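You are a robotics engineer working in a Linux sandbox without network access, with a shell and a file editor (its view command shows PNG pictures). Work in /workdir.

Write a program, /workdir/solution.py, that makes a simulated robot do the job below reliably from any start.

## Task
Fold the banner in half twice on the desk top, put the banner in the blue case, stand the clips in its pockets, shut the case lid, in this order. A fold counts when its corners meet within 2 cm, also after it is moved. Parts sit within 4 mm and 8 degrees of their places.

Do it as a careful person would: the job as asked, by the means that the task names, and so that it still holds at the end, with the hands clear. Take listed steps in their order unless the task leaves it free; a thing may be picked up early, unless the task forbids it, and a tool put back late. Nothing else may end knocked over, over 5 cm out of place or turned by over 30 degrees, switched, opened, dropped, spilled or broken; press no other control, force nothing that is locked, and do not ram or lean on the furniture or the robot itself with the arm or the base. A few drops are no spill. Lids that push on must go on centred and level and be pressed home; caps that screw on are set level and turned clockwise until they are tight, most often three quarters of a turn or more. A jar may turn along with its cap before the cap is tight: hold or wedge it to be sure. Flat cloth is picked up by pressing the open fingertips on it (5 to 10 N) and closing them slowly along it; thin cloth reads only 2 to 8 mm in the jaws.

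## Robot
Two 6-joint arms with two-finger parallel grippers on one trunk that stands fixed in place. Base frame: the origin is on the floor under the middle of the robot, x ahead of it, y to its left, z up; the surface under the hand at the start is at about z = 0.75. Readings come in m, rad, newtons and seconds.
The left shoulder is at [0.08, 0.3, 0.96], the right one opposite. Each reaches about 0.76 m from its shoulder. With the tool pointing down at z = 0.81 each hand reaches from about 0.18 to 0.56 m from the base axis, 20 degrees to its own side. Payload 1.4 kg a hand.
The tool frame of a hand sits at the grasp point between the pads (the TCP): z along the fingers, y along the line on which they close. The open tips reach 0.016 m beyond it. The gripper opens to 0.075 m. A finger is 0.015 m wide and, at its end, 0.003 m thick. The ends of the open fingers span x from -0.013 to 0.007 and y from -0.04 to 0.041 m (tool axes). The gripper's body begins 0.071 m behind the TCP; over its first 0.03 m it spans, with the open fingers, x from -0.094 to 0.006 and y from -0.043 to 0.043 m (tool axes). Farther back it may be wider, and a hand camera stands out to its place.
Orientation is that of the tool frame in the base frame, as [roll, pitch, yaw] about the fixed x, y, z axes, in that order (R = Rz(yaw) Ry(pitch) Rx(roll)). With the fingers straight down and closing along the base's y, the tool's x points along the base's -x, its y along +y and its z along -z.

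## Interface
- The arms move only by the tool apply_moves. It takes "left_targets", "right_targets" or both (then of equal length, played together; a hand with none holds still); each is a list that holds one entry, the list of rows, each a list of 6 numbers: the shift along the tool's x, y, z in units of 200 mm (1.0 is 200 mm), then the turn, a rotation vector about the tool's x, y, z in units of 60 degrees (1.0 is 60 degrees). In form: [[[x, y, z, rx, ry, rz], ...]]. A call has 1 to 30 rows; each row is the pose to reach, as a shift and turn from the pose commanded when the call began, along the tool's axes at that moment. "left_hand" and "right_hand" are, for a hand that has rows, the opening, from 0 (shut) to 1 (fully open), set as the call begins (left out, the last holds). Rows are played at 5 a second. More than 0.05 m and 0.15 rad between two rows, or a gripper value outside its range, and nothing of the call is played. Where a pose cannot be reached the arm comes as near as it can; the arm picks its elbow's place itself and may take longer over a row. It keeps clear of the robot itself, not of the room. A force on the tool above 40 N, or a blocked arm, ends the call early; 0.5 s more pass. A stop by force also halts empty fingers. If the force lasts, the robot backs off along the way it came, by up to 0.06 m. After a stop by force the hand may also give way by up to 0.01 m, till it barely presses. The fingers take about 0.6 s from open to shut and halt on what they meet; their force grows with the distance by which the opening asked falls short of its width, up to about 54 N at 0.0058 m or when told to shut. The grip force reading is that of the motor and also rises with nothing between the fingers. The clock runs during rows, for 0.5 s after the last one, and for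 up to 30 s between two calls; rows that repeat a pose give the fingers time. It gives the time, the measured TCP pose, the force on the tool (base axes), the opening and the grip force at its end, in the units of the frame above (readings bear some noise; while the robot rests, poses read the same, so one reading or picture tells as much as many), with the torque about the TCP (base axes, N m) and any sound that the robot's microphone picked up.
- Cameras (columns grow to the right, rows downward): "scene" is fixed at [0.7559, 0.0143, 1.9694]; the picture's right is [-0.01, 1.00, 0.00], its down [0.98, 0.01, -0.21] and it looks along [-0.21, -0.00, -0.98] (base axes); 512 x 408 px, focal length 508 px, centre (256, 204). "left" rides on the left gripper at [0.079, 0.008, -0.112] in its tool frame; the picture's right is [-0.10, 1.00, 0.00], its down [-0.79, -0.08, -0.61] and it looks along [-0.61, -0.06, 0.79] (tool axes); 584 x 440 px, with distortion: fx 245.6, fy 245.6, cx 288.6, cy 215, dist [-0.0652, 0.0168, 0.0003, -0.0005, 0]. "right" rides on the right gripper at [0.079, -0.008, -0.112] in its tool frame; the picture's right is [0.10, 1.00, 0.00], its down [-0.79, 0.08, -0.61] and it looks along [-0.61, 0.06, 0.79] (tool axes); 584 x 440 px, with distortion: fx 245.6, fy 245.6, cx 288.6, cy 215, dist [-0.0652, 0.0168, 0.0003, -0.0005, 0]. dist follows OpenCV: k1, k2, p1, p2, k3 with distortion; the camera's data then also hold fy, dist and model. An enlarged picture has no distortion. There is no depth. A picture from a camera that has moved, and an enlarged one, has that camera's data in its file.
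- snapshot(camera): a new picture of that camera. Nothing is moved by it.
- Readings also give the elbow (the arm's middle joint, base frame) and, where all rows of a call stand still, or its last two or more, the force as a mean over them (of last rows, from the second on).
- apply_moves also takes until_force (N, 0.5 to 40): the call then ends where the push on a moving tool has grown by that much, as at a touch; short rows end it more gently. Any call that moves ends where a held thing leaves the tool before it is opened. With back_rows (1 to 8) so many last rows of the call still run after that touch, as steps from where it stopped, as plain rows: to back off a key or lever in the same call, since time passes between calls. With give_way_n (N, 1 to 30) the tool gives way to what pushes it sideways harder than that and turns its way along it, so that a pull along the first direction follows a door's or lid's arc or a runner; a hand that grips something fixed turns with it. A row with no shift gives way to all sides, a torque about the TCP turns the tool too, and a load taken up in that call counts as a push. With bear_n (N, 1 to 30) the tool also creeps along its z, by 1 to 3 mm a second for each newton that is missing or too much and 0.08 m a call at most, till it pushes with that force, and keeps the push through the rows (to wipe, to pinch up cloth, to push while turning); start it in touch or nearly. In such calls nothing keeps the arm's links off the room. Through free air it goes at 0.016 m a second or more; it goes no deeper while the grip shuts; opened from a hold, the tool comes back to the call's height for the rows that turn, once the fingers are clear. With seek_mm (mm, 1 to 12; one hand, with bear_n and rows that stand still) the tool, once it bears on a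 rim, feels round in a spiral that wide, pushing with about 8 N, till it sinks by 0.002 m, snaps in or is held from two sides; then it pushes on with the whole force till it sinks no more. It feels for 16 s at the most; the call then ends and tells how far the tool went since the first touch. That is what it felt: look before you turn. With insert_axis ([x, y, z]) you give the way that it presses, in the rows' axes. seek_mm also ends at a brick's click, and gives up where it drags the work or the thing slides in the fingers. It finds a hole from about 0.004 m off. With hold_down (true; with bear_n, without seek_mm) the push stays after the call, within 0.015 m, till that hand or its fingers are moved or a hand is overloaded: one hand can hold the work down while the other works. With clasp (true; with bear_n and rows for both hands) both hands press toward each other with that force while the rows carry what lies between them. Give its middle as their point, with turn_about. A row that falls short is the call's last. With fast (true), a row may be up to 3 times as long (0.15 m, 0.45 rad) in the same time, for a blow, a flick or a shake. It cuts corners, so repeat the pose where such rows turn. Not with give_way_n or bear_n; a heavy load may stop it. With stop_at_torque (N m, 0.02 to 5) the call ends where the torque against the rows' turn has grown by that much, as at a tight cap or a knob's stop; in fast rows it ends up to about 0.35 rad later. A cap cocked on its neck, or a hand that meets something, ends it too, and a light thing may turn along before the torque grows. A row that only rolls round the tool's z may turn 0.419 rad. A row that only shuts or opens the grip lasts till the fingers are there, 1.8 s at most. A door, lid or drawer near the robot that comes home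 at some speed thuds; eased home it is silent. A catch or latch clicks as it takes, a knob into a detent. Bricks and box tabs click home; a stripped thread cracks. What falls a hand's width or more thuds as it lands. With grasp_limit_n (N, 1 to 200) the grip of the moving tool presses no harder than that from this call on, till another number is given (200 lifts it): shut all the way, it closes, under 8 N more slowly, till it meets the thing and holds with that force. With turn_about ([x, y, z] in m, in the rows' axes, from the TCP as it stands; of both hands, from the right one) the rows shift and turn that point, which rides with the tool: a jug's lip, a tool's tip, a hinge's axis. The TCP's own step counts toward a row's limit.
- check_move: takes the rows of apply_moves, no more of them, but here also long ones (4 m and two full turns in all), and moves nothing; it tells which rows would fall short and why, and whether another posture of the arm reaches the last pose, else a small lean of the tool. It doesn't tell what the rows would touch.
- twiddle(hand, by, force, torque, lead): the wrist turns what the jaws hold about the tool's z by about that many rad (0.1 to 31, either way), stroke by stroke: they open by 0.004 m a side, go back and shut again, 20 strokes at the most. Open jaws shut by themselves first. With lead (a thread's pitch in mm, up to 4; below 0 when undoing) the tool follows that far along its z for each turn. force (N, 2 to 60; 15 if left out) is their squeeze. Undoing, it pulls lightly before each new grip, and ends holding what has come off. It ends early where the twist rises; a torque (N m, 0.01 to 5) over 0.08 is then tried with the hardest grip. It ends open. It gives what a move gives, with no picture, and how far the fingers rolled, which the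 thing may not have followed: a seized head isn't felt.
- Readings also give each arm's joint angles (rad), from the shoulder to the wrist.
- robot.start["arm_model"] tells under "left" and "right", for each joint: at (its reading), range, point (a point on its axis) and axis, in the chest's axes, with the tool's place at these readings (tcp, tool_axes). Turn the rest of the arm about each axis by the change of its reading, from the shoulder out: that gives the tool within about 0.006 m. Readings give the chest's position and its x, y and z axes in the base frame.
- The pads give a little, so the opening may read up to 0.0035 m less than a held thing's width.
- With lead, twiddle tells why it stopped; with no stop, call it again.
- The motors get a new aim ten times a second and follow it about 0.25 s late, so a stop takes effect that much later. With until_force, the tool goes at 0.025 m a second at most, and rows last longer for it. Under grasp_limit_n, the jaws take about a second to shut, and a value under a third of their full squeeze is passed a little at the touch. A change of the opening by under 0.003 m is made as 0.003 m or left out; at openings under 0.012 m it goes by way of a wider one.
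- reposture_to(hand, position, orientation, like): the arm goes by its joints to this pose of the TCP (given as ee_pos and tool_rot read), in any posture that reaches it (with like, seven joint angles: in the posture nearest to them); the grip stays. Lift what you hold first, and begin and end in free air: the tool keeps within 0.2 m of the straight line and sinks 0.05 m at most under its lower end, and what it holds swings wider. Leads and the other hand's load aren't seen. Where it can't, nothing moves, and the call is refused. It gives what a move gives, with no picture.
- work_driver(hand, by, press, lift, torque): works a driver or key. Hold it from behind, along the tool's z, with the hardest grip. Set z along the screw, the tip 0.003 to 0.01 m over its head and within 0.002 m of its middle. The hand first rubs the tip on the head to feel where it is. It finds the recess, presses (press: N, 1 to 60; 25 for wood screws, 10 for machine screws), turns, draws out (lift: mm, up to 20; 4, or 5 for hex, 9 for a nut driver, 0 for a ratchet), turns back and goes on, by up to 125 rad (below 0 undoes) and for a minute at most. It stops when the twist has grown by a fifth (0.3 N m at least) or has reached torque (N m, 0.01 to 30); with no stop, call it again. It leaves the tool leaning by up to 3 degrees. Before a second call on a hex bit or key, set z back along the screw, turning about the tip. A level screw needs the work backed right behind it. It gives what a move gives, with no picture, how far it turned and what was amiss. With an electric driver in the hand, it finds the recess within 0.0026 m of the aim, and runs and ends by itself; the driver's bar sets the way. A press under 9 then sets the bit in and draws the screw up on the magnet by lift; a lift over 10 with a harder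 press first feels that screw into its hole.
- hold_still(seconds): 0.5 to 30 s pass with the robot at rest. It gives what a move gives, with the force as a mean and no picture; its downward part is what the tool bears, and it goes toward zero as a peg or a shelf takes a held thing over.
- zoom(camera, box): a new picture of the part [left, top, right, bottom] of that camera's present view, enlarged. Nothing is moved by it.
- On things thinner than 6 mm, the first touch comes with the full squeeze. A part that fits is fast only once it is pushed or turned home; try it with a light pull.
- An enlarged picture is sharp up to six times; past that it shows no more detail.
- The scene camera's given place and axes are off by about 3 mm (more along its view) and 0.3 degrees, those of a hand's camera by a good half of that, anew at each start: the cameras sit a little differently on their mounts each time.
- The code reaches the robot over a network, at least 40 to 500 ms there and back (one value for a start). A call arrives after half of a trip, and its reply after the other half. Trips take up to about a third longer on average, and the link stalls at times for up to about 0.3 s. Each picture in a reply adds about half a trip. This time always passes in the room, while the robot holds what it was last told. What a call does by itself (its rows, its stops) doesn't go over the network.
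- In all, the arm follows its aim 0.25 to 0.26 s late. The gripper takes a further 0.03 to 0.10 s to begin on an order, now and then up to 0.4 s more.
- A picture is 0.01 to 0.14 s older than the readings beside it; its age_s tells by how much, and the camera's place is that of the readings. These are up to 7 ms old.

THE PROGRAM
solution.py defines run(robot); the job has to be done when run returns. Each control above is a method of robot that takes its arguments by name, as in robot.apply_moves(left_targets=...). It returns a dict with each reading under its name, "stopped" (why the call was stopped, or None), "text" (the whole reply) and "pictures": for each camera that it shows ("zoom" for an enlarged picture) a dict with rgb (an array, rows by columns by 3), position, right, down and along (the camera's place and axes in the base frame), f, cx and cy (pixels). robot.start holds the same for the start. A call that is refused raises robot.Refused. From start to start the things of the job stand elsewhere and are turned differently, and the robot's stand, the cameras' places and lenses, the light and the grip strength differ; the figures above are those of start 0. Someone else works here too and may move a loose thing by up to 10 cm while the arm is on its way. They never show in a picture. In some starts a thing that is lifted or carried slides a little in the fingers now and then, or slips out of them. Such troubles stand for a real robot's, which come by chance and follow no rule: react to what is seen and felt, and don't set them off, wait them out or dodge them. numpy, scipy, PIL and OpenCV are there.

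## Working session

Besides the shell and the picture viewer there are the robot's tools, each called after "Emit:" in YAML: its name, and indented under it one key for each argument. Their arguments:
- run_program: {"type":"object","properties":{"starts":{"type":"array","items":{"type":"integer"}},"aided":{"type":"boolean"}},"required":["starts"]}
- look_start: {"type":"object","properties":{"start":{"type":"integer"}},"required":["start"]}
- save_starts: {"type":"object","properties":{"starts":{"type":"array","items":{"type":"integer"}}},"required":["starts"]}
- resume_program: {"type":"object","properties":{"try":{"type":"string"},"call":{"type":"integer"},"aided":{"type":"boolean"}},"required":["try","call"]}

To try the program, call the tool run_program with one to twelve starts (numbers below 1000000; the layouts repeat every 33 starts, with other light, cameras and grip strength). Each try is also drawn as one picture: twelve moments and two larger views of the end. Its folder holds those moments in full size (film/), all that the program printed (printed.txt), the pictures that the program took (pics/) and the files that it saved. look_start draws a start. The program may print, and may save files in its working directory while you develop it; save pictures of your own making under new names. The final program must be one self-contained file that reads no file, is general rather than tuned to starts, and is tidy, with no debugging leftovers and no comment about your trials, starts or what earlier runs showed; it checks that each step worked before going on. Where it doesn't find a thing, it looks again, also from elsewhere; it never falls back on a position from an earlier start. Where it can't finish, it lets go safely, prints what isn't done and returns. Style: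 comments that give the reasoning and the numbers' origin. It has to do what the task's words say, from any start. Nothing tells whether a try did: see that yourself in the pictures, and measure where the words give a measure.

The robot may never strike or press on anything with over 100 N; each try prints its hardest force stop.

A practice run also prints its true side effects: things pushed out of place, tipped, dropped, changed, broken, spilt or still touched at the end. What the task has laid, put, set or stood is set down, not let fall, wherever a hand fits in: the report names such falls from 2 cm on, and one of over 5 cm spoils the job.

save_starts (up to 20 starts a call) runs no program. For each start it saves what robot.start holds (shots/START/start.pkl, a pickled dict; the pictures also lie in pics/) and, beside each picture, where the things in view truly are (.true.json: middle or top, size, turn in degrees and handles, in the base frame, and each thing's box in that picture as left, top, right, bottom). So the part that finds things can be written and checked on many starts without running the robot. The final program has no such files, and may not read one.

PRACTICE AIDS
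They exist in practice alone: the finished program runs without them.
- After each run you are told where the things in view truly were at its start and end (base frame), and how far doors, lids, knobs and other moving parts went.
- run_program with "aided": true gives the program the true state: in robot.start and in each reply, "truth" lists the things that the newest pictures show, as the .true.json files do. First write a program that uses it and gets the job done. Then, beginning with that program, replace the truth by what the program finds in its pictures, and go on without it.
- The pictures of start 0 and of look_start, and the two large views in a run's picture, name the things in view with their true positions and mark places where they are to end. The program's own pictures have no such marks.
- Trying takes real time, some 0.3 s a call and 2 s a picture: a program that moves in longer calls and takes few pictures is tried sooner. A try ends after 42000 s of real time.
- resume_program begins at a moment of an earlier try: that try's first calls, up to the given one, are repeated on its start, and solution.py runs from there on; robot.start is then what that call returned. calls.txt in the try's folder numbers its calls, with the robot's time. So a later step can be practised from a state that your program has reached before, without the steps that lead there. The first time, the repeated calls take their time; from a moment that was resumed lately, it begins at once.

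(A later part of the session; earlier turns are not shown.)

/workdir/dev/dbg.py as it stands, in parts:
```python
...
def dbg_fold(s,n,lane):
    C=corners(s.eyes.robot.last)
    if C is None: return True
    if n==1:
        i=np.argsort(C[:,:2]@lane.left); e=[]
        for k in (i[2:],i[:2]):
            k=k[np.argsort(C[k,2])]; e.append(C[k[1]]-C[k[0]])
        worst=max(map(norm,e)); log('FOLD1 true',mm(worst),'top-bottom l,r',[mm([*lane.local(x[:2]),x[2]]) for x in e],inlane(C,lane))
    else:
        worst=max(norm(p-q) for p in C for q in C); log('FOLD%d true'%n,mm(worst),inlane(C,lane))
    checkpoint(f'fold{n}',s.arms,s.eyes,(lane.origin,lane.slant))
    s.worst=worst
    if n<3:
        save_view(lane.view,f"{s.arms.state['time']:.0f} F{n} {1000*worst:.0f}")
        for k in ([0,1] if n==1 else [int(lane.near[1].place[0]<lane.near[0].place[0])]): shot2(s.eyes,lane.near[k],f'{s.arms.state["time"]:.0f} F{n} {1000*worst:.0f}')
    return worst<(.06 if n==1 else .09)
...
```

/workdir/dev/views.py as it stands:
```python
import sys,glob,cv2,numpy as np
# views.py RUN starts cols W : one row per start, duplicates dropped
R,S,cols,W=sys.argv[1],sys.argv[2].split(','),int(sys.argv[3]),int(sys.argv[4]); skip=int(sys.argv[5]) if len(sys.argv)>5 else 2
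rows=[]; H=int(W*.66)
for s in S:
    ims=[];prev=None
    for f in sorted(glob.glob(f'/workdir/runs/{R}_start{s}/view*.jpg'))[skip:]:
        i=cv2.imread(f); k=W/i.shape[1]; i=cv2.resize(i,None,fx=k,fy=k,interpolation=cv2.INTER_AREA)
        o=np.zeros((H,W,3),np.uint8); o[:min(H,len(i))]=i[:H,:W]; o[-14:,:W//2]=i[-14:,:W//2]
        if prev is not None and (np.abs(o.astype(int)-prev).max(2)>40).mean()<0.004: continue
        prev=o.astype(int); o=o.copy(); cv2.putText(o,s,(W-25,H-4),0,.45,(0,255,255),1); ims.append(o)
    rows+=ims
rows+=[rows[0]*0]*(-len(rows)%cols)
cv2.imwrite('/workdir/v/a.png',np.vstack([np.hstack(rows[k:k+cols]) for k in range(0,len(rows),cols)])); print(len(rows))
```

View /workdir/v/a.png

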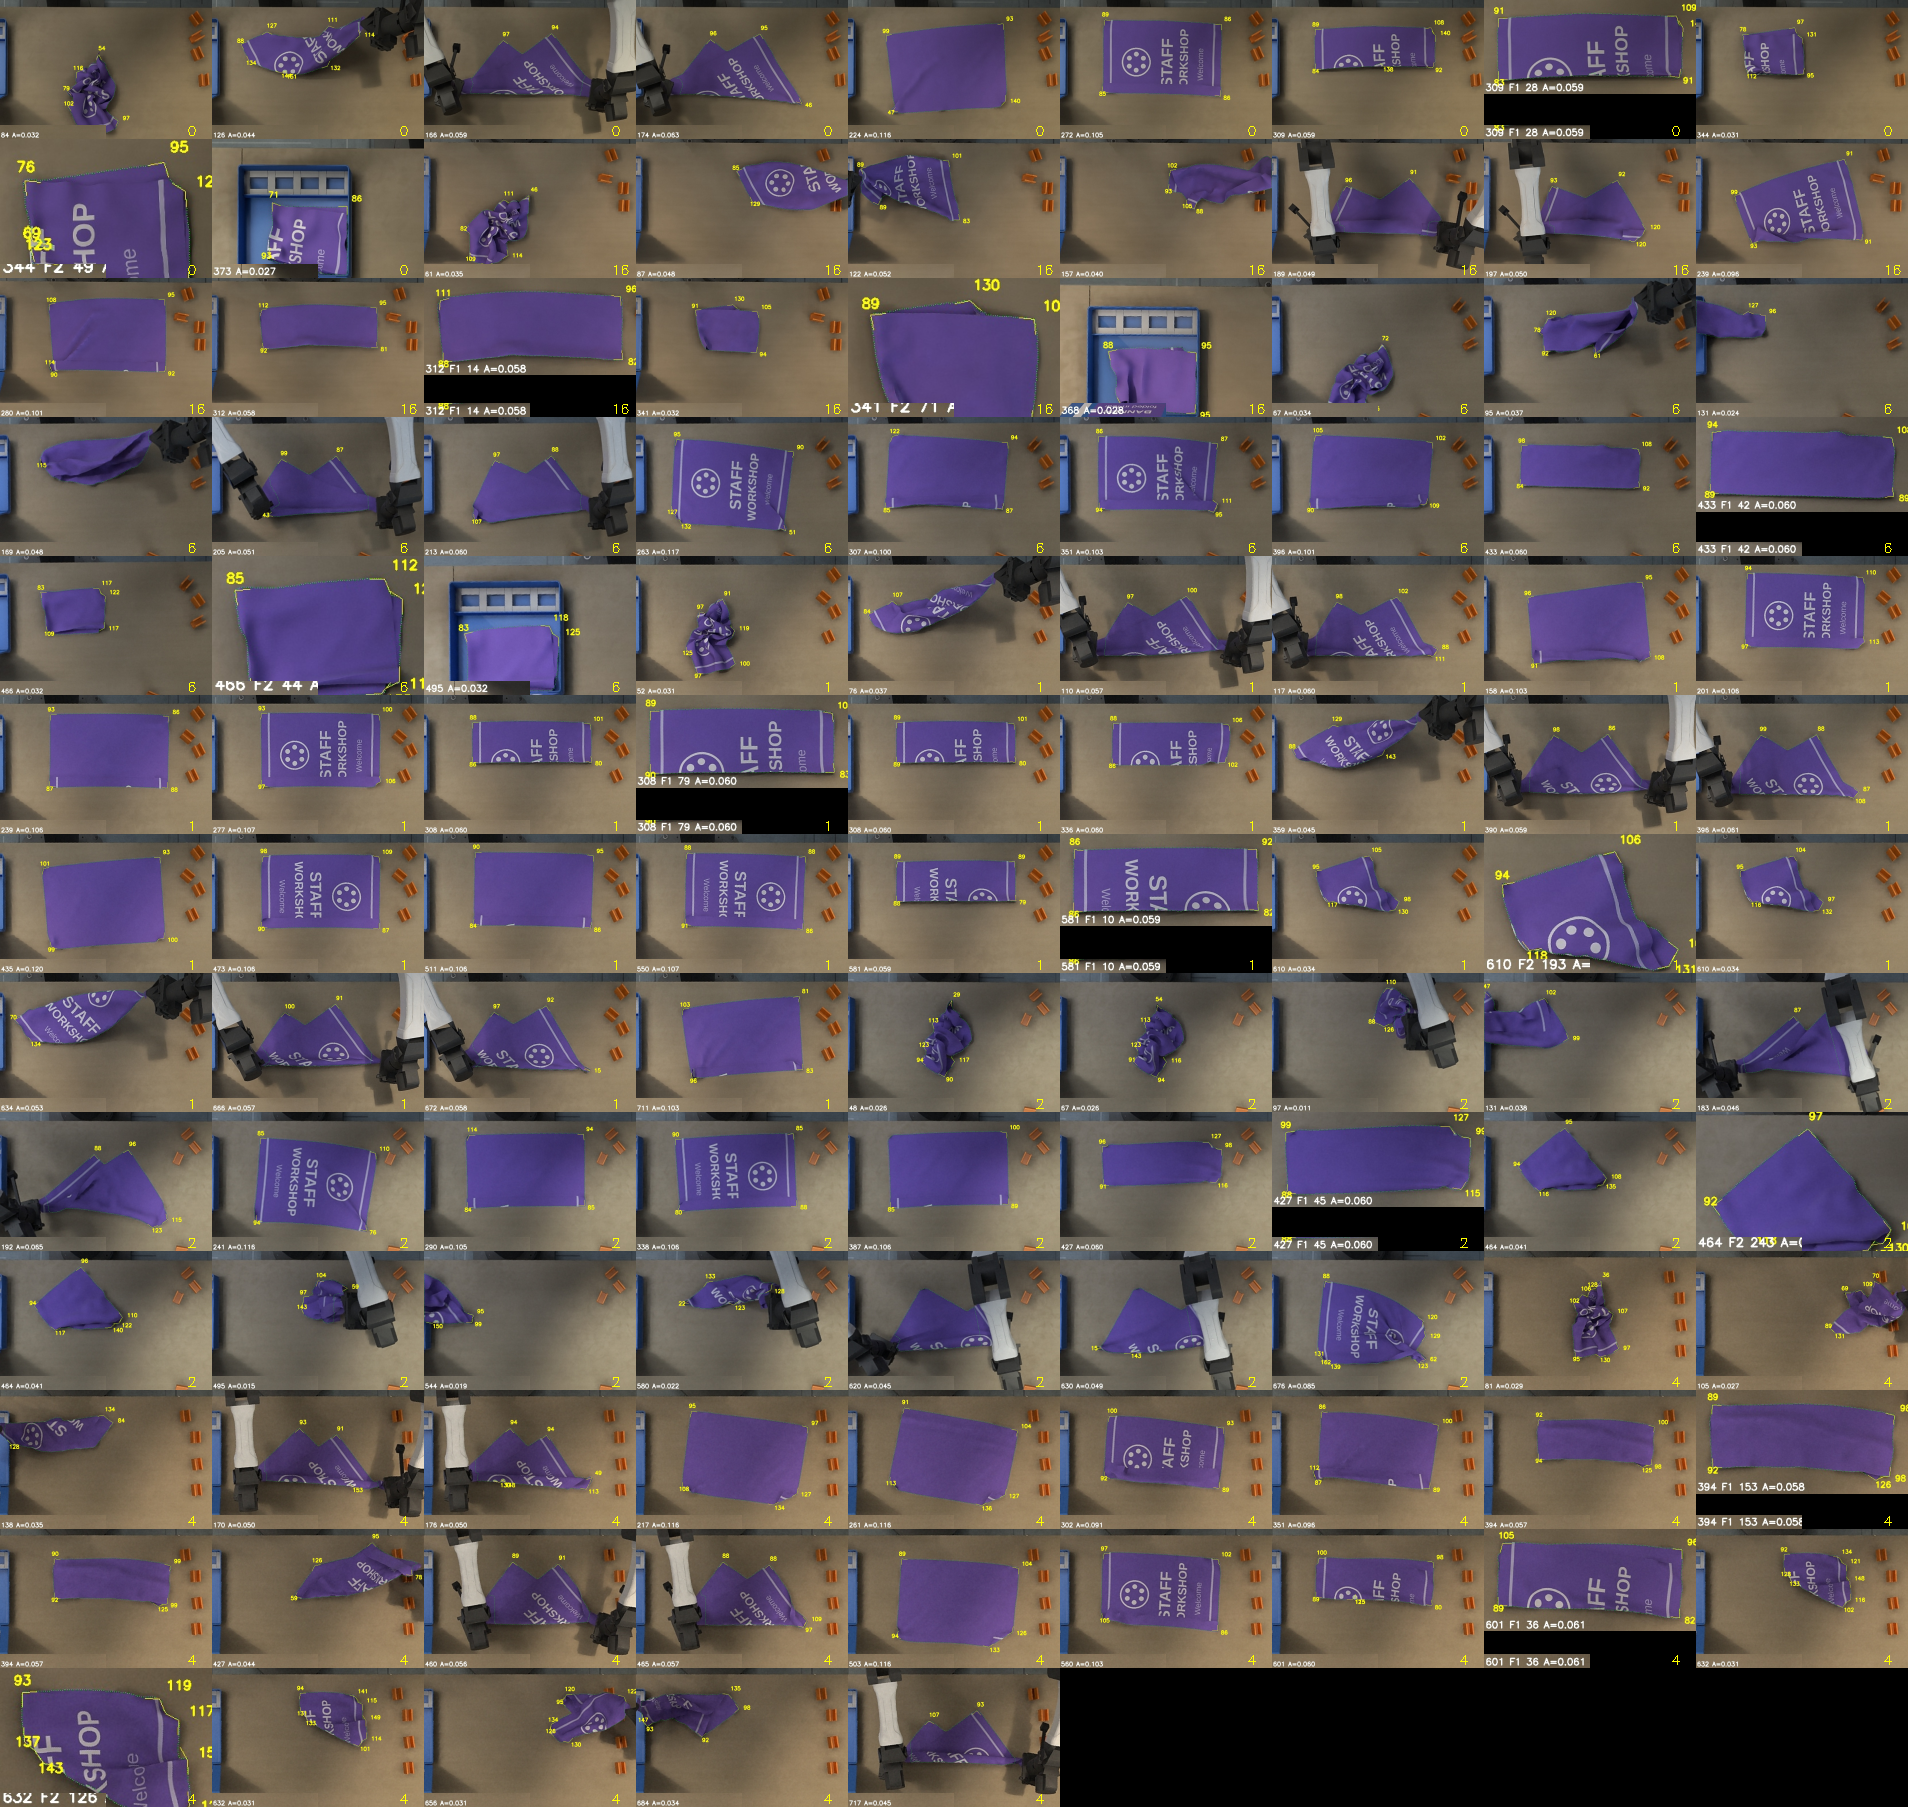

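```bash
cd /workdir; for n in 1 2 4 5 7; do echo "== $n $(grep variant runs/031_start$n/log.txt | cut -d' ' -f2-)"; grep -E "ROUND|sheet|TRUE|FOLD|STOW|hung|still|down|Error|Trouble|DONE" runs/031_start$n/log.txt | sed 's/\.[0-9]|[0-9]*\]/]/; s/top-bottom l,r//; s/ext \[[0-9,]*\] corners//' | grep -v "A 0.0[0-2]" | cut -c1-140; done
```

```text
== 1 variant 3
[52] sheet [382,55] 0.69 w 114 d [0,64,123,132,140]  [('28', 53), ('0', 97)] A 0.031
[52] ROUND diagonal False
[157] sheet [336,142] 0.13 w 410 d [278,264,252,244,238]  [('5', 88), ('4', 92)] A 0.103
[157]   TRUE 0:[4,208,1] 3:[1,-200,1] 1:[260,179,15] 2:[190,-197,15]
[157] ROUND turn True
[200] sheet [287,173] -0.03 w 417 d [255,256,257,259,260]  [('11', 89), ('5', 91)] A 0.106
[200]   TRUE 1:[1,203,1] 2:[2,-200,8] 0:[220,207,20] 3:[220,-200,2]
[200] ROUND turn False
[239] sheet [290,171] -0.01 w 414 d [258,257,255,256,258]  [('3', 94), ('2', 91)] A 0.106
[239]   TRUE 0:[1,212,1] 3:[-2,-202,1] 1:[220,206,2] 2:[220,-203,7]
[239] ROUND turn True
[277] sheet [286,169] -0.0 w 418 d [258,258,258,259,260]  [('5', 90), ('2', 91)] A 0.107
[277]   TRUE 1:[1,209,1] 2:[-1,-204,3] 0:[227,209,22] 3:[220,-198,2]
[293]    hung [[18,213,-117],[7,208,-124],[5,-202,-138],[23,-196,-134]] span 378
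[297]    still [[16,213,-119],[9,208,-125],[-1,-201,-140],[15,-195,-137]] span 380
[301]    down [[-119,212,-11],[-128,209,-11],[-132,-203,-8],[-77,-147,-11]] span 378
[307] sheet [317,166] -0.0 w 416 d [142,144,145,146,147]  [('7', 91), ('2', 92)] A 0.06
[307] FOLD1 true 79  ['[8,3,0]', '[-55,-56,2]'] [[11,211,1],[3,208,1],[-1,-204,3],[54,-148,1]]
[307] sheet [317,166] -0.0 w 416 d [142,143,145,146,147]  [('7', 91), ('2', 92)] A 0.06
[307] ROUND diagonal False
[336] sheet [320,180] -0.0 w 414 d [141,149,149,149,149]  [('9', 87), ('1', 93)] A 0.06
[336] ROUND diagonal False
[435] sheet [321,142] 0.09 w 417 d [296,296,293,292,291]  [('2', 88), ('5', 91)] A 0.12
[435]   TRUE 2:[-1,212,1] 1:[5,-199,13] 3:[291,193,11] 0:[283,-198,8]
[435] ROUND turn True
[473] sheet [296,170] 0.01 w 415 d [259,257,256,256,256]  [('9', 89), ('6', 93)] A 0.106
[473]   TRUE 3:[5,205,3] 0:[1,-200,1] 2:[225,207,2] 1:[224,-199,19]
[473] ROUND turn False
[511] sheet [289,174] -0.02 w 418 d [259,258,257,257,257]  [('5', 90), ('3', 89)] A 0.106
[511]   TRUE 2:[2,211,1] 1:[2,-202,11] 3:[223,208,9] 0:[219,-201,9]
[511] ROUND turn True
[550] sheet [294,174] -0.03 w 418 d [258,257,257,257,257]  [('3', 89), ('1', 92)] A 0.107
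[550]   TRUE 3:[1,209,8] 0:[-3,-204,2] 2:[220,210,2] 1:[220,-198,17]
[566]    hung [[-1,-202,-135],[6,-201,-133],[6,211,-128],[-11,209,-127]] span 379
[569]    still [[-9,-201,-138],[-4,-199,-136],[9,213,-126],[-10,211,-124]] span 378
[573]    down [[-130,-204,-8],[-123,-203,-10],[-124,212,-12],[-130,209,-4]] span 379
[580] sheet [318,167] 0.01 w 416 d [141,143,143,142,143]  [('3', 90), ('0', 93)] A 0.059
[580] FOLD1 true 10  ['[-6,-2,8]', '[-7,-1,2]'] [[-1,-205,5],[6,-204,3],[8,210,1],[2,208,9]]
[597]    hung1 [[8,-59,-192],[77,64,-229],[11,72,-229],[-19,-50,-194]] gap 0.0019
[610] sheet [390,210] -0.91 w 249 d [0,85,113,171,215]  [('59', 35), ('7', 84)] A 0.034
[610] FOLD2 true 193 [[34,-107,0],[122,-33,1],[17,71,1],[2,-121,4]]
[610] sheet [324,35] 0.32 w 209 d [207,186,163,141,123]  [('7', 84), ('7', 88)] A 0.034
[610] ROUND diagonal False
[711] sheet [325,154] 0.11 w 417 d [260,259,257,253,251]  [('2', 87), ('6', 92)] A 0.103
[711]   TRUE 2:[1,211,7] 1:[6,-198,18] 3:[229,182,11] 0:[230,-188,39]
[711] ROUND turn True
== 2 variant 0
[47] ROUND diagonal False
[67] ROUND diagonal False
[240] sheet [292,205] -0.12 w 412 d [286,287,290,294,297]  [('9', 93), ('1', 91)] A 0.116
[240]   TRUE 3:[-5,204,12] 0:[-9,-203,1] 2:[271,206,2] 1:[275,-187,1]
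[240] ROUND turn False
[290] sheet [255,184] 0.01 w 417 d [255,255,255,255,258]  [('5', 90), ('10', 88)] A 0.105
[290]   TRUE 2:[-8,211,5] 1:[0,-195,11] 3:[212,210,12] 0:[213,-201,2]
[290] ROUND turn False
[338] sheet [262,175] 0.05 w 419 d [258,257,257,256,256]  [('3', 90), ('3', 90)] A 0.106
[338]   TRUE 3:[-10,212,8] 0:[-9,-203,1] 2:[213,211,2] 1:[219,-189,12]
[338] ROUND turn True
[386] sheet [252,179] 0.03 w 418 d [257,257,256,256,258]  [('5', 90), ('11', 90)] A 0.106
[386]   TRUE 2:[-8,212,1] 1:[0,-192,10] 3:[215,208,10] 0:[212,-202,2]
[409]    hung [[-1,-198,-139],[-18,-181,-129],[-13,225,-99],[-4,212,-128]] span 375
[413]    still [[1,-198,-138],[-15,-180,-128],[-11,226,-98],[-2,213,-127]] span 375
[417]    down [[-134,-202,-11],[-129,-182,-1],[-118,223,-11],[-112,177,-11]] span 376
[427] sheet [304,186] -0.06 w 424 d [143,151,153,151,147]  [('1', 117), ('7', 86)] A 0.06
[427] FOLD1 true 45  ['[-12,43,1]', '[3,20,10]'] [[-4,-205,1],[-1,-185,11],[-19,216,2],[-8,172,1]]
[448]    hung1 [[43,70,-231],[-2,-65,-170],[-14,-79,-209],[-37,63,-231]] gap 0.0019
[464] sheet [324,190] -0.88 w 243 d [94,153,220,220,219]  [('11', 74), ('3', 91)] A 0.041
[464] FOLD2 true 243 [[46,55,1],[35,-80,1],[-9,-124,1],[20,118,8]]
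[464] sheet [230,113] -1.92 w 1 d [0,0,0,0,0]  [('4', 91), ('4', 90)] A 0.041
[464] ROUND diagonal False
[676] sheet [358,194] -0.39 w 395 d [178,239,275,289,223]  [('18', 107), ('4', 87)] A 0.085
[676]   TRUE 3:[20,174,1] 0:[-10,-193,1] 2:[118,232,1] 1:[249,-88,11]
[676] ROUND turn False
== 4 variant 3
[80] ROUND diagonal False
[217] sheet [377,30] -0.13 w 415 d [277,291,290,290,286]  [('5', 88), ('3', 92)] A 0.116
[217]   TRUE 0:[4,205,2] 3:[1,-208,1] 1:[234,151,4] 2:[263,-193,16]
[217] ROUND turn True
[261] sheet [380,26] -0.19 w 410 d [275,289,290,291,289]  [('5', 93), ('2', 92)] A 0.116
[261]   TRUE 0:[1,200,1] 3:[-3,-205,1] 1:[227,155,4] 2:[270,-195,23]
[261] ROUND turn True
[302] sheet [390,4] -0.11 w 413 d [219,220,225,228,224]  [('6', 94), ('5', 93)] A 0.091
[302]   TRUE 1:[-1,201,1] 2:[1,-203,1] 0:[144,195,4] 3:[160,-192,2]
[302] ROUND turn True
[351] sheet [377,10] -0.1 w 412 d [237,242,241,236,243]  [('4', 92), ('0', 94)] A 0.096
[351]   TRUE 0:[3,205,1] 3:[-1,-210,2] 1:[178,182,2] 2:[207,-215,15]
[379]    hung [[9,209,-116],[15,172,17],[37,-199,-122],[12,-201,-128]] span 366
[382]    still [[7,211,-113],[15,171,19],[31,-198,-127],[7,-199,-132]] span 363
[386]    down [[-99,207,-12],[17,165,22],[-115,-197,-12],[-122,-201,-11]] span 364
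[393] sheet [393,19] -0.04 w 409 d [157,146,142,141,142]  [('2', 98), ('5', 89)] A 0.058
[393] FOLD1 true 153  ['[149,-36,1]', '[7,4,0]'] [[3,207,1],[152,171,2],[4,-196,1],[-3,-201,1]]
[393] sheet [393,19] -0.04 w 409 d [156,146,142,141,142]  [('2', 98), ('6', 89)] A 0.058
[393] ROUND diagonal False
[502] sheet [397,23] -0.07 w 412 d [275,292,288,291,290]  [('5', 94), ('0', 93)] A 0.116
[502]   TRUE 0:[3,203,1] 3:[-1,-209,1] 1:[228,141,1] 2:[271,-209,1]
[502] ROUND turn True
[559] sheet [372,-14] -0.06 w 413 d [255,252,251,253,242]  [('7', 96), ('7', 91)] A 0.103
[559]   TRUE 1:[-2,199,1] 2:[6,-206,9] 0:[217,211,8] 3:[191,-170,1]
[587]    hung [[45,197,-138],[21,200,-98],[3,-201,-126],[28,-204,-125]] span 377
[590]    still [[35,198,-141],[14,201,-98],[0,-200,-126],[24,-203,-125]] span 377
[594]    down [[-112,207,-12],[-75,203,-11],[-124,-198,-5],[-102,-188,-12]] span 374
[601] sheet [384,-11] -0.04 w 411 d [157,151,148,146,145]  [('0', 96), ('11', 87)] A 0.061
[601] FOLD1 true 36  ['[36,-2,1]', '[-23,-11,6]'] [[0,207,1],[36,205,2],[4,-198,7],[27,-187,1]]
[621]    hung1 [[61,79,-227],[-8,-32,-195],[5,-37,-169],[67,50,-216]] gap 0.0019
[631] sheet [472,171] -1.39 w 191 d [26,107,159,196,218]  [('43', 59), ('21', 102)] A 0.031
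[631] FOLD2 true 126 [[46,21,1],[26,-85,1],[38,-105,1],[62,-14,9]]
[631] sheet [372,41] -0.06 w 231 d [178,165,143,122,87]  [('22', 100), ('11', 78)] A 0.031
[631] ROUND diagonal False
== 5 variant 0
[70] sheet [445,-39] -1.57 w 0 d [0,0,0,0,0]  [('0', 82), ('0', 82)] A 0.037
[70] ROUND diagonal False
[257] sheet [506,32] -0.15 w 354 d [144,161,173,173,192]  [('3', 112), ('4', 91)] A 0.059
[257] ROUND diagonal False
[416] sheet [380,20] -0.08 w 414 d [276,280,285,291,295]  [('2', 94), ('8', 92)] A 0.113
[416]   TRUE 1:[7,210,1] 2:[8,-201,12] 0:[260,204,32] 3:[266,-154,7]
[416] ROUND turn False
[483] sheet [356,6] 0.04 w 416 d [260,252,244,238,240]  [('7', 89), ('7', 93)] A 0.099
[483]   TRUE 0:[8,203,1] 3:[6,-200,1] 1:[223,203,1] 2:[194,-207,4]
[483] ROUND turn True
[529] sheet [360,8] 0.01 w 415 d [245,245,244,242,240]  [('0', 92), ('5', 91)] A 0.099
[529]   TRUE 1:[2,209,1] 2:[9,-205,6] 0:[213,212,1] 3:[197,-186,2]
[555]    hung [[19,210,-127],[15,206,-130],[-1,-200,-130],[27,-197,-129]] span 374
[558]    still [[19,210,-128],[15,206,-131],[-2,-200,-130],[26,-197,-129]] span 374
[562]    down [[-114,211,-14],[-123,207,-14],[-116,-203,-1],[-104,-192,-14]] span 371
[570] sheet [379,19] 0.0 w 413 d [150,151,151,152,150]  [('5', 91), ('6', 94)] A 0.061
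[570] FOLD1 true 17  ['[10,4,0]', '[-10,-6,13]'] [[12,208,1],[2,204,1],[9,-205,14],[19,-199,1]]
[594]    hung1 [[16,45,-232],[-10,-43,-199],[1,-39,-197],[42,31,-232]] gap 0.0017
[607] sheet [469,192] -1.26 w 212 d [78,148,180,203,206]  [('31', 69), ('16', 92)] A 0.036
[607] FOLD2 true 156 [[-9,65,1],[24,-88,1],[3,-72,1],[23,46,1]]
[607] sheet [377,57] 0.09 w 206 d [203,194,179,151,130]  [('15', 93), ('8', 82)] A 0.036
[607] ROUND diagonal False
== 7 variant 0
[80] sheet [492,126] 0.14 w 78 d [248,237,236,222,230]  [('4', 88), ('0', 96)] A 0.034
[80] ROUND diagonal False
[233] sheet [314,135] -0.0 w 411 d [291,291,291,291,295]  [('2', 89), ('1', 92)] A 0.12
[233]   TRUE 1:[1,206,1] 2:[2,-207,1] 0:[291,192,16] 3:[296,-205,6]
[233] ROUND turn True
[276] sheet [300,150] -0.04 w 415 d [255,254,255,256,258]  [('4', 91), ('3', 89)] A 0.106
[276]   TRUE 0:[1,205,1] 3:[4,-208,1] 1:[222,211,1] 2:[225,-205,2]
[297]    hung [[-1,206,-130],[17,207,-130],[18,-206,-135],[13,-202,-134]] span 381
[300]    still [[1,206,-130],[19,207,-130],[21,-206,-135],[18,-202,-133]] span 381
[304]    down [[-127,205,-13],[-117,208,-13],[-118,-207,-13],[-125,-207,-13]] span 379
[312] sheet [326,140] -0.01 w 415 d [143,144,144,144,144]  [('5', 92), ('3', 90)] A 0.06
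[312] FOLD1 true 11  ['[10,4,0]', '[-6,1,0]'] [[-1,203,1],[9,207,1],[10,-208,1],[4,-207,1]]
[332]    hung1 [[-25,-62,-189],[-10,47,-230],[63,49,-230],[17,-66,-193]] gap 0.0017
[345] sheet [369,165] -0.97 w 161 d [92,145,184,207,210]  [('2', 94), ('1', 103)] A 0.032
[345] FOLD2 true 172 [[-1,-78,1],[9,94,1],[89,30,0],[1,-77,1]]
[345] sheet [335,26] 0.33 w 196 d [185,158,149,133,116]  [('1', 103), ('1', 89)] A 0.032
[345] ROUND diagonal False
[566] sheet [368,122] 0.07 w 410 d [259,255,256,257,258]  [('3', 92), ('0', 91)] A 0.101
[566]   TRUE 1:[3,207,13] 2:[2,-205,3] 0:[237,175,39] 3:[240,-202,9]
[566] ROUND turn True
[614] sheet [302,144] -0.01 w 414 d [255,255,256,256,257]  [('6', 91), ('5', 91)] A 0.105
[614]   TRUE 0:[1,202,1] 3:[6,-209,1] 1:[220,210,3] 2:[224,-204,4]
[633]    hung [[6,206,-128],[18,209,-130],[16,-204,-135],[12,-203,-132]] span 377
[636]    still [[2,206,-128],[14,209,-131],[16,-204,-135],[7,-204,-132]] span 377
[641]    down [[-116,204,-11],[-55,192,-11],[-81,-206,-11],[-122,-204,-11]] span 378
[649] sheet [329,138] -0.02 w 414 d [141,145,147,146,145]  [('5', 94), ('7', 89)] A 0.06
[649] FOLD1 true 62  ['[-61,10,0]', '[-40,1,0]'] [[1,205,1],[63,195,1],[46,-204,1],[6,-203,1]]
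[649] sheet [329,138] -0.02 w 414 d [141,145,147,146,145]  [('5', 94), ('7', 89)] A 0.06
[649] ROUND diagonal False
```

```bash
cd /workdir; for n in 11 13 22 24; do echo "== $n $(grep variant runs/031_start$n/log.txt | cut -d' ' -f2-)"; grep -E "ROUND|sheet|TRUE|FOLD|STOW|hung|still|down|Error|Trouble|DONE|TIGHT|FORCE" runs/031_start$n/log.txt | sed 's/\.[0-9]|[0-9]*\]/]/; s/top-bottom l,r//; s/ext \[[0-9,]*\] corners//' | grep -v "A 0.0[0-3]" | cut -c1-140; done
```

```text
== 11 variant 3
[71] ROUND diagonal False
[223] sheet [326,262] -0.31 w 413 d [222,230,250,265,290]  [('3', 90), ('3', 91)] A 0.098
[223]   TRUE 0:[-2,209,1] 3:[1,-204,1] 1:[192,161,1] 2:[286,-165,1]
[223] ROUND turn True
[277] sheet [308,156] -0.1 w 326 d [218,219,223,230,230]  [('0', 123), ('3', 91)] A 0.085
[277]   TRUE 1:[76,138,1] 2:[2,-160,13] 0:[162,250,10] 3:[188,-153,2]
[277] ROUND diagonal False
[376] sheet [321,210] -0.08 w 409 d [242,239,243,251,252]  [('2', 90), ('4', 94)] A 0.099
[376]   TRUE 2:[0,208,1] 1:[4,-206,5] 3:[202,187,2] 0:[224,-208,18]
[376] ROUND turn True
[411] sheet [298,207] -0.09 w 415 d [221,230,236,239,239]  [('12', 89), ('2', 90)] A 0.095
[411]   TRUE 3:[7,206,1] 0:[-1,-205,1] 2:[158,199,2] 1:[200,-202,4]
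[411] ROUND turn False
[447] sheet [300,225] -0.15 w 411 d [201,215,223,236,247]  [('2', 93), ('1', 95)] A 0.092
[447]   TRUE 2:[-4,208,2] 1:[-3,-205,1] 3:[125,180,1] 0:[216,-218,1]
[447] ROUND turn True
[483] sheet [306,212] -0.14 w 416 d [213,218,224,236,237]  [('6', 93), ('1', 90)] A 0.09
[483]   TRUE 3:[2,210,1] 0:[-3,-206,1] 2:[140,196,15] 1:[186,-195,12]
[500]    hung [[27,-218,-132],[55,-168,-120],[16,188,-2],[64,149,-173]] span 369
[503]    still [[13,-220,-133],[40,-169,-129],[18,186,-2],[65,159,-180]] span 366
[507]    down [[-117,-226,-9],[-91,-138,-7],[17,184,4],[-74,152,-11]] span 367
[515] sheet [306,172] -0.02 w 417 d [214,208,170,164,152]  [('14', 109), ('0', 92)] A 0.07
[515] FOLD1 true 159  ['[154,34,12]', '[26,90,1]'] [[0,-210,5],[27,-120,6],[194,203,13],[40,169,1]]
[515] sheet [306,172] -0.02 w 417 d [214,208,169,164,152]  [('14', 109), ('0', 92)] A 0.07
[515]   TRUE 1:[27,-120,6] 0:[0,-210,5] 2:[194,203,13] 3:[40,169,1]
[515] ROUND turn False
[553] sheet [344,251] -0.32 w 411 d [164,177,201,218,239]  [('8', 93), ('2', 93)] A 0.08
[553]   TRUE 2:[3,205,1] 1:[2,-205,11] 3:[33,140,1] 0:[217,-222,1]
[553] ROUND turn True
[591] sheet [314,207] -0.12 w 414 d [205,212,226,232,229]  [('5', 93), ('1', 91)] A 0.089
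[591]   TRUE 3:[2,210,1] 0:[-2,-206,2] 2:[136,197,2] 1:[179,-173,4]
[591] ROUND turn True
[627] sheet [301,229] -0.17 w 411 d [214,221,234,242,256]  [('3', 95), ('0', 93)] A 0.095
[627]   TRUE 2:[-2,207,1] 1:[0,-204,11] 3:[130,186,1] 0:[219,-209,8]
[644]    hung [[32,-196,-16],[1,-219,-129],[29,138,-179],[3,171,-25]] span 376
[647]    still [[30,-195,-16],[-5,-220,-125],[30,137,-180],[5,172,-27]] span 377
[651]    down [[3,-187,-13],[-112,-220,-1],[-167,147,-9],[-2,171,-6]] span 375
[659] sheet [280,178] 0.14 w 366 d [190,160,180,186,181]  [('3', 95), ('0', 97)] A 0.069
[659] FOLD1 true 161  ['[161,-7,5]', '[-125,-11,12]'] [[127,-171,2],[2,-182,14],[1,189,5],[162,182,10]]
[659] sheet [281,178] 0.14 w 366 d [190,161,181,186,180]  [('3', 95), ('0', 98)] A 0.069
[659]   TRUE 2:[1,189,5] 1:[1,-182,14] 3:[162,181,10] 0:[126,-171,2]
[659] ROUND turn False
[697] sheet [318,220] -0.18 w 411 d [207,229,233,238,237]  [('0', 95), ('0', 92)] A 0.091
[697]   TRUE 3:[-4,208,2] 0:[-1,-206,1] 2:[128,183,23] 1:[182,-182,3]
[697] ROUND turn True
== 13 variant 0
[62] ROUND diagonal False
[97] ROUND diagonal False
[258] sheet [342,358] -0.13 w 415 d [246,250,255,257,274]  [('0', 92), ('3', 90)] A 0.101
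[258]   TRUE 2:[-8,211,3] 1:[-3,-206,3] 3:[199,189,2] 0:[265,-170,12]
[258] ROUND turn True
[325] sheet [280,340] 0.01 w 419 d [259,256,258,258,259]  [('11', 87), ('7', 92)] A 0.106
[325]   TRUE 3:[1,204,1] 0:[-1,-203,7] 2:[220,202,12] 1:[216,-206,4]
[325] ROUND turn False
[370] sheet [283,338] 0.01 w 422 d [260,259,258,258,257]  [('5', 88), ('1', 90)] A 0.106
[370]   TRUE 2:[-4,206,7] 1:[-4,-209,1] 3:[217,203,2] 0:[217,-202,15]
[370] ROUND turn True
[415] sheet [300,326] 0.06 w 420 d [243,243,242,247,248]  [('6', 90), ('3', 91)] A 0.1
[415]   TRUE 3:[-4,208,1] 0:[-6,-206,5] 2:[198,206,2] 1:[203,-198,2]
[415] sheet [300,326] 0.06 w 420 d [244,242,243,247,248]  [('5', 90), ('3', 91)] A 0.1
[415] FOLD1 true 209  ['[202,-2,1]', '[-209,-8,3]'] [[-6,-206,5],[203,-198,2],[198,206,2],[-4,208,1]]
[415] sheet [300,326] 0.06 w 420 d [243,243,242,247,248]  [('6', 89), ('2', 91)] A 0.1
[415]   TRUE 3:[-4,208,1] 0:[-6,-207,5] 2:[198,206,2] 1:[203,-199,2]
[415] ROUND turn True
[466] sheet [293,330] 0.07 w 416 d [258,258,256,254,251]  [('4', 92), ('3', 90)] A 0.104
[466]   TRUE 2:[-2,209,1] 1:[-4,-205,2] 3:[211,195,4] 0:[208,-199,14]
[466] sheet [292,330] 0.07 w 417 d [258,258,256,253,252]  [('5', 90), ('2', 90)] A 0.104
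[466] FOLD1 true 213  ['[213,-14,3]', '[212,6,12]'] [[208,-199,14],[-4,-205,2],[-1,209,1],[211,194,4]]
[466] sheet [293,330] 0.06 w 416 d [258,258,256,253,251]  [('4', 92), ('3', 90)] A 0.104
[466]   TRUE 2:[-2,209,1] 1:[-4,-205,2] 3:[210,195,4] 0:[208,-198,14]
[466] ROUND turn True
[514] sheet [299,321] 0.07 w 419 d [258,259,257,254,254]  [('3', 93), ('2', 91)] A 0.105
[514]   TRUE 3:[-7,209,1] 0:[-4,-205,2] 2:[215,207,7] 1:[212,-198,8]
[514] sheet [299,321] 0.07 w 419 d [258,259,257,254,254]  [('3', 93), ('2', 91)] A 0.105
[514] FOLD1 true 223  ['[222,-2,6]', '[216,7,6]'] [[-4,-205,2],[212,-198,8],[215,207,7],[-8,209,1]]
[514] sheet [299,321] 0.07 w 419 d [258,258,257,254,254]  [('3', 93), ('2', 91)] A 0.105
[514]   TRUE 3:[-7,209,1] 0:[-4,-205,2] 2:[215,207,7] 1:[212,-198,8]
[514] ROUND turn True
[564] sheet [292,344] -0.01 w 416 d [243,248,252,255,255]  [('3', 91), ('2', 91)] A 0.102
[564]   TRUE 2:[-3,207,6] 1:[-4,-206,1] 3:[182,176,5] 0:[215,-203,13]
[564] sheet [292,344] -0.01 w 417 d [243,248,252,255,255]  [('3', 91), ('2', 91)] A 0.102
[564] FOLD1 true 219  ['[-185,31,1]', '[219,3,12]'] [[215,-203,13],[-4,-206,1],[-3,207,6],[182,176,5]]
== 22 variant 0
[91] ROUND diagonal False
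[202] sheet [372,196] -0.08 w 408 d [276,275,283,288,292]  [('3', 93), ('0', 99)] A 0.11
[202]   TRUE 1:[-1,206,1] 2:[-8,-203,1] 0:[279,176,3] 3:[269,-165,9]
[202] ROUND turn True
[251] sheet [369,193] -0.06 w 413 d [240,238,235,231,234]  [('4', 92), ('7', 92)] A 0.095
[251]   TRUE 0:[3,206,18] 3:[2,-199,1] 1:[183,197,2] 2:[187,-209,8]
[269]    hung [[15,218,-118],[30,200,-104],[4,-193,-135],[6,-185,-129]] span 364
[272]    still [[13,218,-118],[27,201,-103],[5,-193,-134],[6,-185,-128]] span 365
[276]    down [[-115,215,0],[-76,199,-14],[-122,-192,-12],[-128,-193,-14]] span 372
[284] sheet [378,214] -0.03 w 414 d [156,151,144,141,141]  [('3', 93), ('6', 92)] A 0.06
[284] FOLD1 true 44  ['[-40,13,13]', '[5,1,2]'] [[0,207,14],[40,194,1],[7,-199,3],[2,-200,1]]
[302]    hung1 [[-8,-46,-199],[11,74,-225],[57,21,-227],[10,-27,-190]] gap 0.002
[313] FOLD2 true 157 [[-6,-78,20],[30,74,1],[17,7,2],[22,-65,4]]
[313] ROUND diagonal False
[429] TIGHT ROUTE right -0.006 -0.009
[434] sheet [397,189] -0.1 w 412 d [266,246,254,259,263]  [('2', 94), ('2', 90)] A 0.098
[434]   TRUE 1:[-2,208,1] 2:[0,-204,3] 0:[257,169,28] 3:[228,-163,4]
[434] ROUND turn True
[482] sheet [355,187] -0.04 w 416 d [236,238,236,233,235]  [('6', 88), ('16', 89)] A 0.096
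[482]   TRUE 0:[1,207,1] 3:[4,-191,1] 1:[182,192,2] 2:[207,-210,2]
[482] ROUND turn False
[526] sheet [371,189] -0.05 w 415 d [236,237,237,238,254]  [('5', 93), ('1', 91)] A 0.098
[526]   TRUE 1:[-2,207,1] 2:[-3,-205,5] 0:[179,207,4] 3:[218,-193,2]
[526] ROUND turn True
[567] sheet [370,202] -0.09 w 417 d [235,237,237,237,242]  [('3', 91), ('6', 89)] A 0.097
[567]   TRUE 0:[1,210,4] 3:[-1,-201,1] 1:[179,197,2] 2:[212,-209,1]
[586]    hung [[23,213,-128],[38,207,-124],[24,-202,-135],[7,-194,-134]] span 371
[588]    still [[21,214,-127],[36,207,-123],[24,-200,-134],[7,-193,-133]] span 371
[592]    down [[-120,212,8],[-109,196,-2],[-108,-205,-13],[-127,-198,-16]] span 371
[600] sheet [374,211] 0.0 w 416 d [141,142,143,145,145]  [('2', 92), ('8', 90)] A 0.059
[600] FOLD1 true 22  ['[-11,15,12]', '[19,-7,3]'] [[7,209,27],[18,194,15],[19,-206,4],[0,-199,1]]
[618]    hung1 [[5,-21,-201],[-20,80,-227],[44,67,-227],[8,-41,-175]] gap 0.0125
[630] FOLD2 true 149 [[-5,-48,2],[-7,63,29],[60,26,2],[28,-80,7]]
[630] ROUND diagonal False
== 24 variant 3
[82] ROUND diagonal False
[227] sheet [349,268] 0.12 w 416 d [244,238,224,208,195]  [('3', 91), ('10', 92)] A 0.087
[227]   TRUE 0:[-8,204,6] 3:[-1,-199,13] 1:[189,188,3] 2:[168,-205,6]
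[227] ROUND turn False
[289] sheet [282,286] 0.0 w 412 d [238,237,236,234,234]  [('5', 91), ('0', 95)] A 0.096
[289]   TRUE 1:[-8,200,1] 2:[-11,-210,1] 0:[198,205,1] 3:[180,-177,20]
[289] ROUND turn True
[340] sheet [289,291] 0.03 w 418 d [239,242,239,233,223]  [('5', 88), ('6', 91)] A 0.094
[340]   TRUE 0:[-7,204,2] 3:[-5,-205,12] 1:[190,190,2] 2:[174,-214,2]
[340] ROUND turn True
[393] sheet [284,291] -0.03 w 411 d [234,237,239,241,240]  [('0', 95), ('2', 92)] A 0.098
[393]   TRUE 1:[-10,206,1] 2:[-7,-208,1] 0:[184,206,2] 3:[192,-199,11]
[422]    hung [[22,212,-120],[15,203,-111],[-1,-199,-138],[12,-198,-131]] span 371
[425]    still [[1,213,-122],[0,204,-113],[-7,-199,-137],[9,-198,-131]] span 372
[429]    down [[-123,209,-13],[-116,210,-13],[-133,-198,-13],[-75,-178,-13]] span 369
[437] sheet [303,296] -0.02 w 414 d [148,144,146,143,139]  [('4', 89), ('6', 90)] A 0.058
[437] FOLD1 true 60  ['[6,1,0]', '[57,20,0]'] [[-6,204,1],[0,205,1],[-10,-203,1],[46,-183,1]]
[437] sheet [303,296] -0.02 w 414 d [148,144,146,142,139]  [('4', 89), ('6', 90)] A 0.058
[437] ROUND diagonal False
[645] sheet [308,299] -0.07 w 416 d [238,248,255,258,259]  [('2', 93), ('18', 88)] A 0.102
[645]   TRUE 2:[-7,206,1] 1:[4,-197,9] 3:[177,198,13] 0:[234,-187,12]
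[645] ROUND turn False
[705] sheet [266,291] -0.14 w 416 d [238,241,251,258,264]  [('7', 88), ('5', 95)] A 0.103
[705]   TRUE 3:[-4,200,5] 0:[-5,-209,1] 2:[175,187,2] 1:[249,-204,23]
[705] ROUND turn True
```

```bash
cd /workdir; python3 dev/views.py 031 5,7,11,13,22,24 9 212 0
```

```text
135
```

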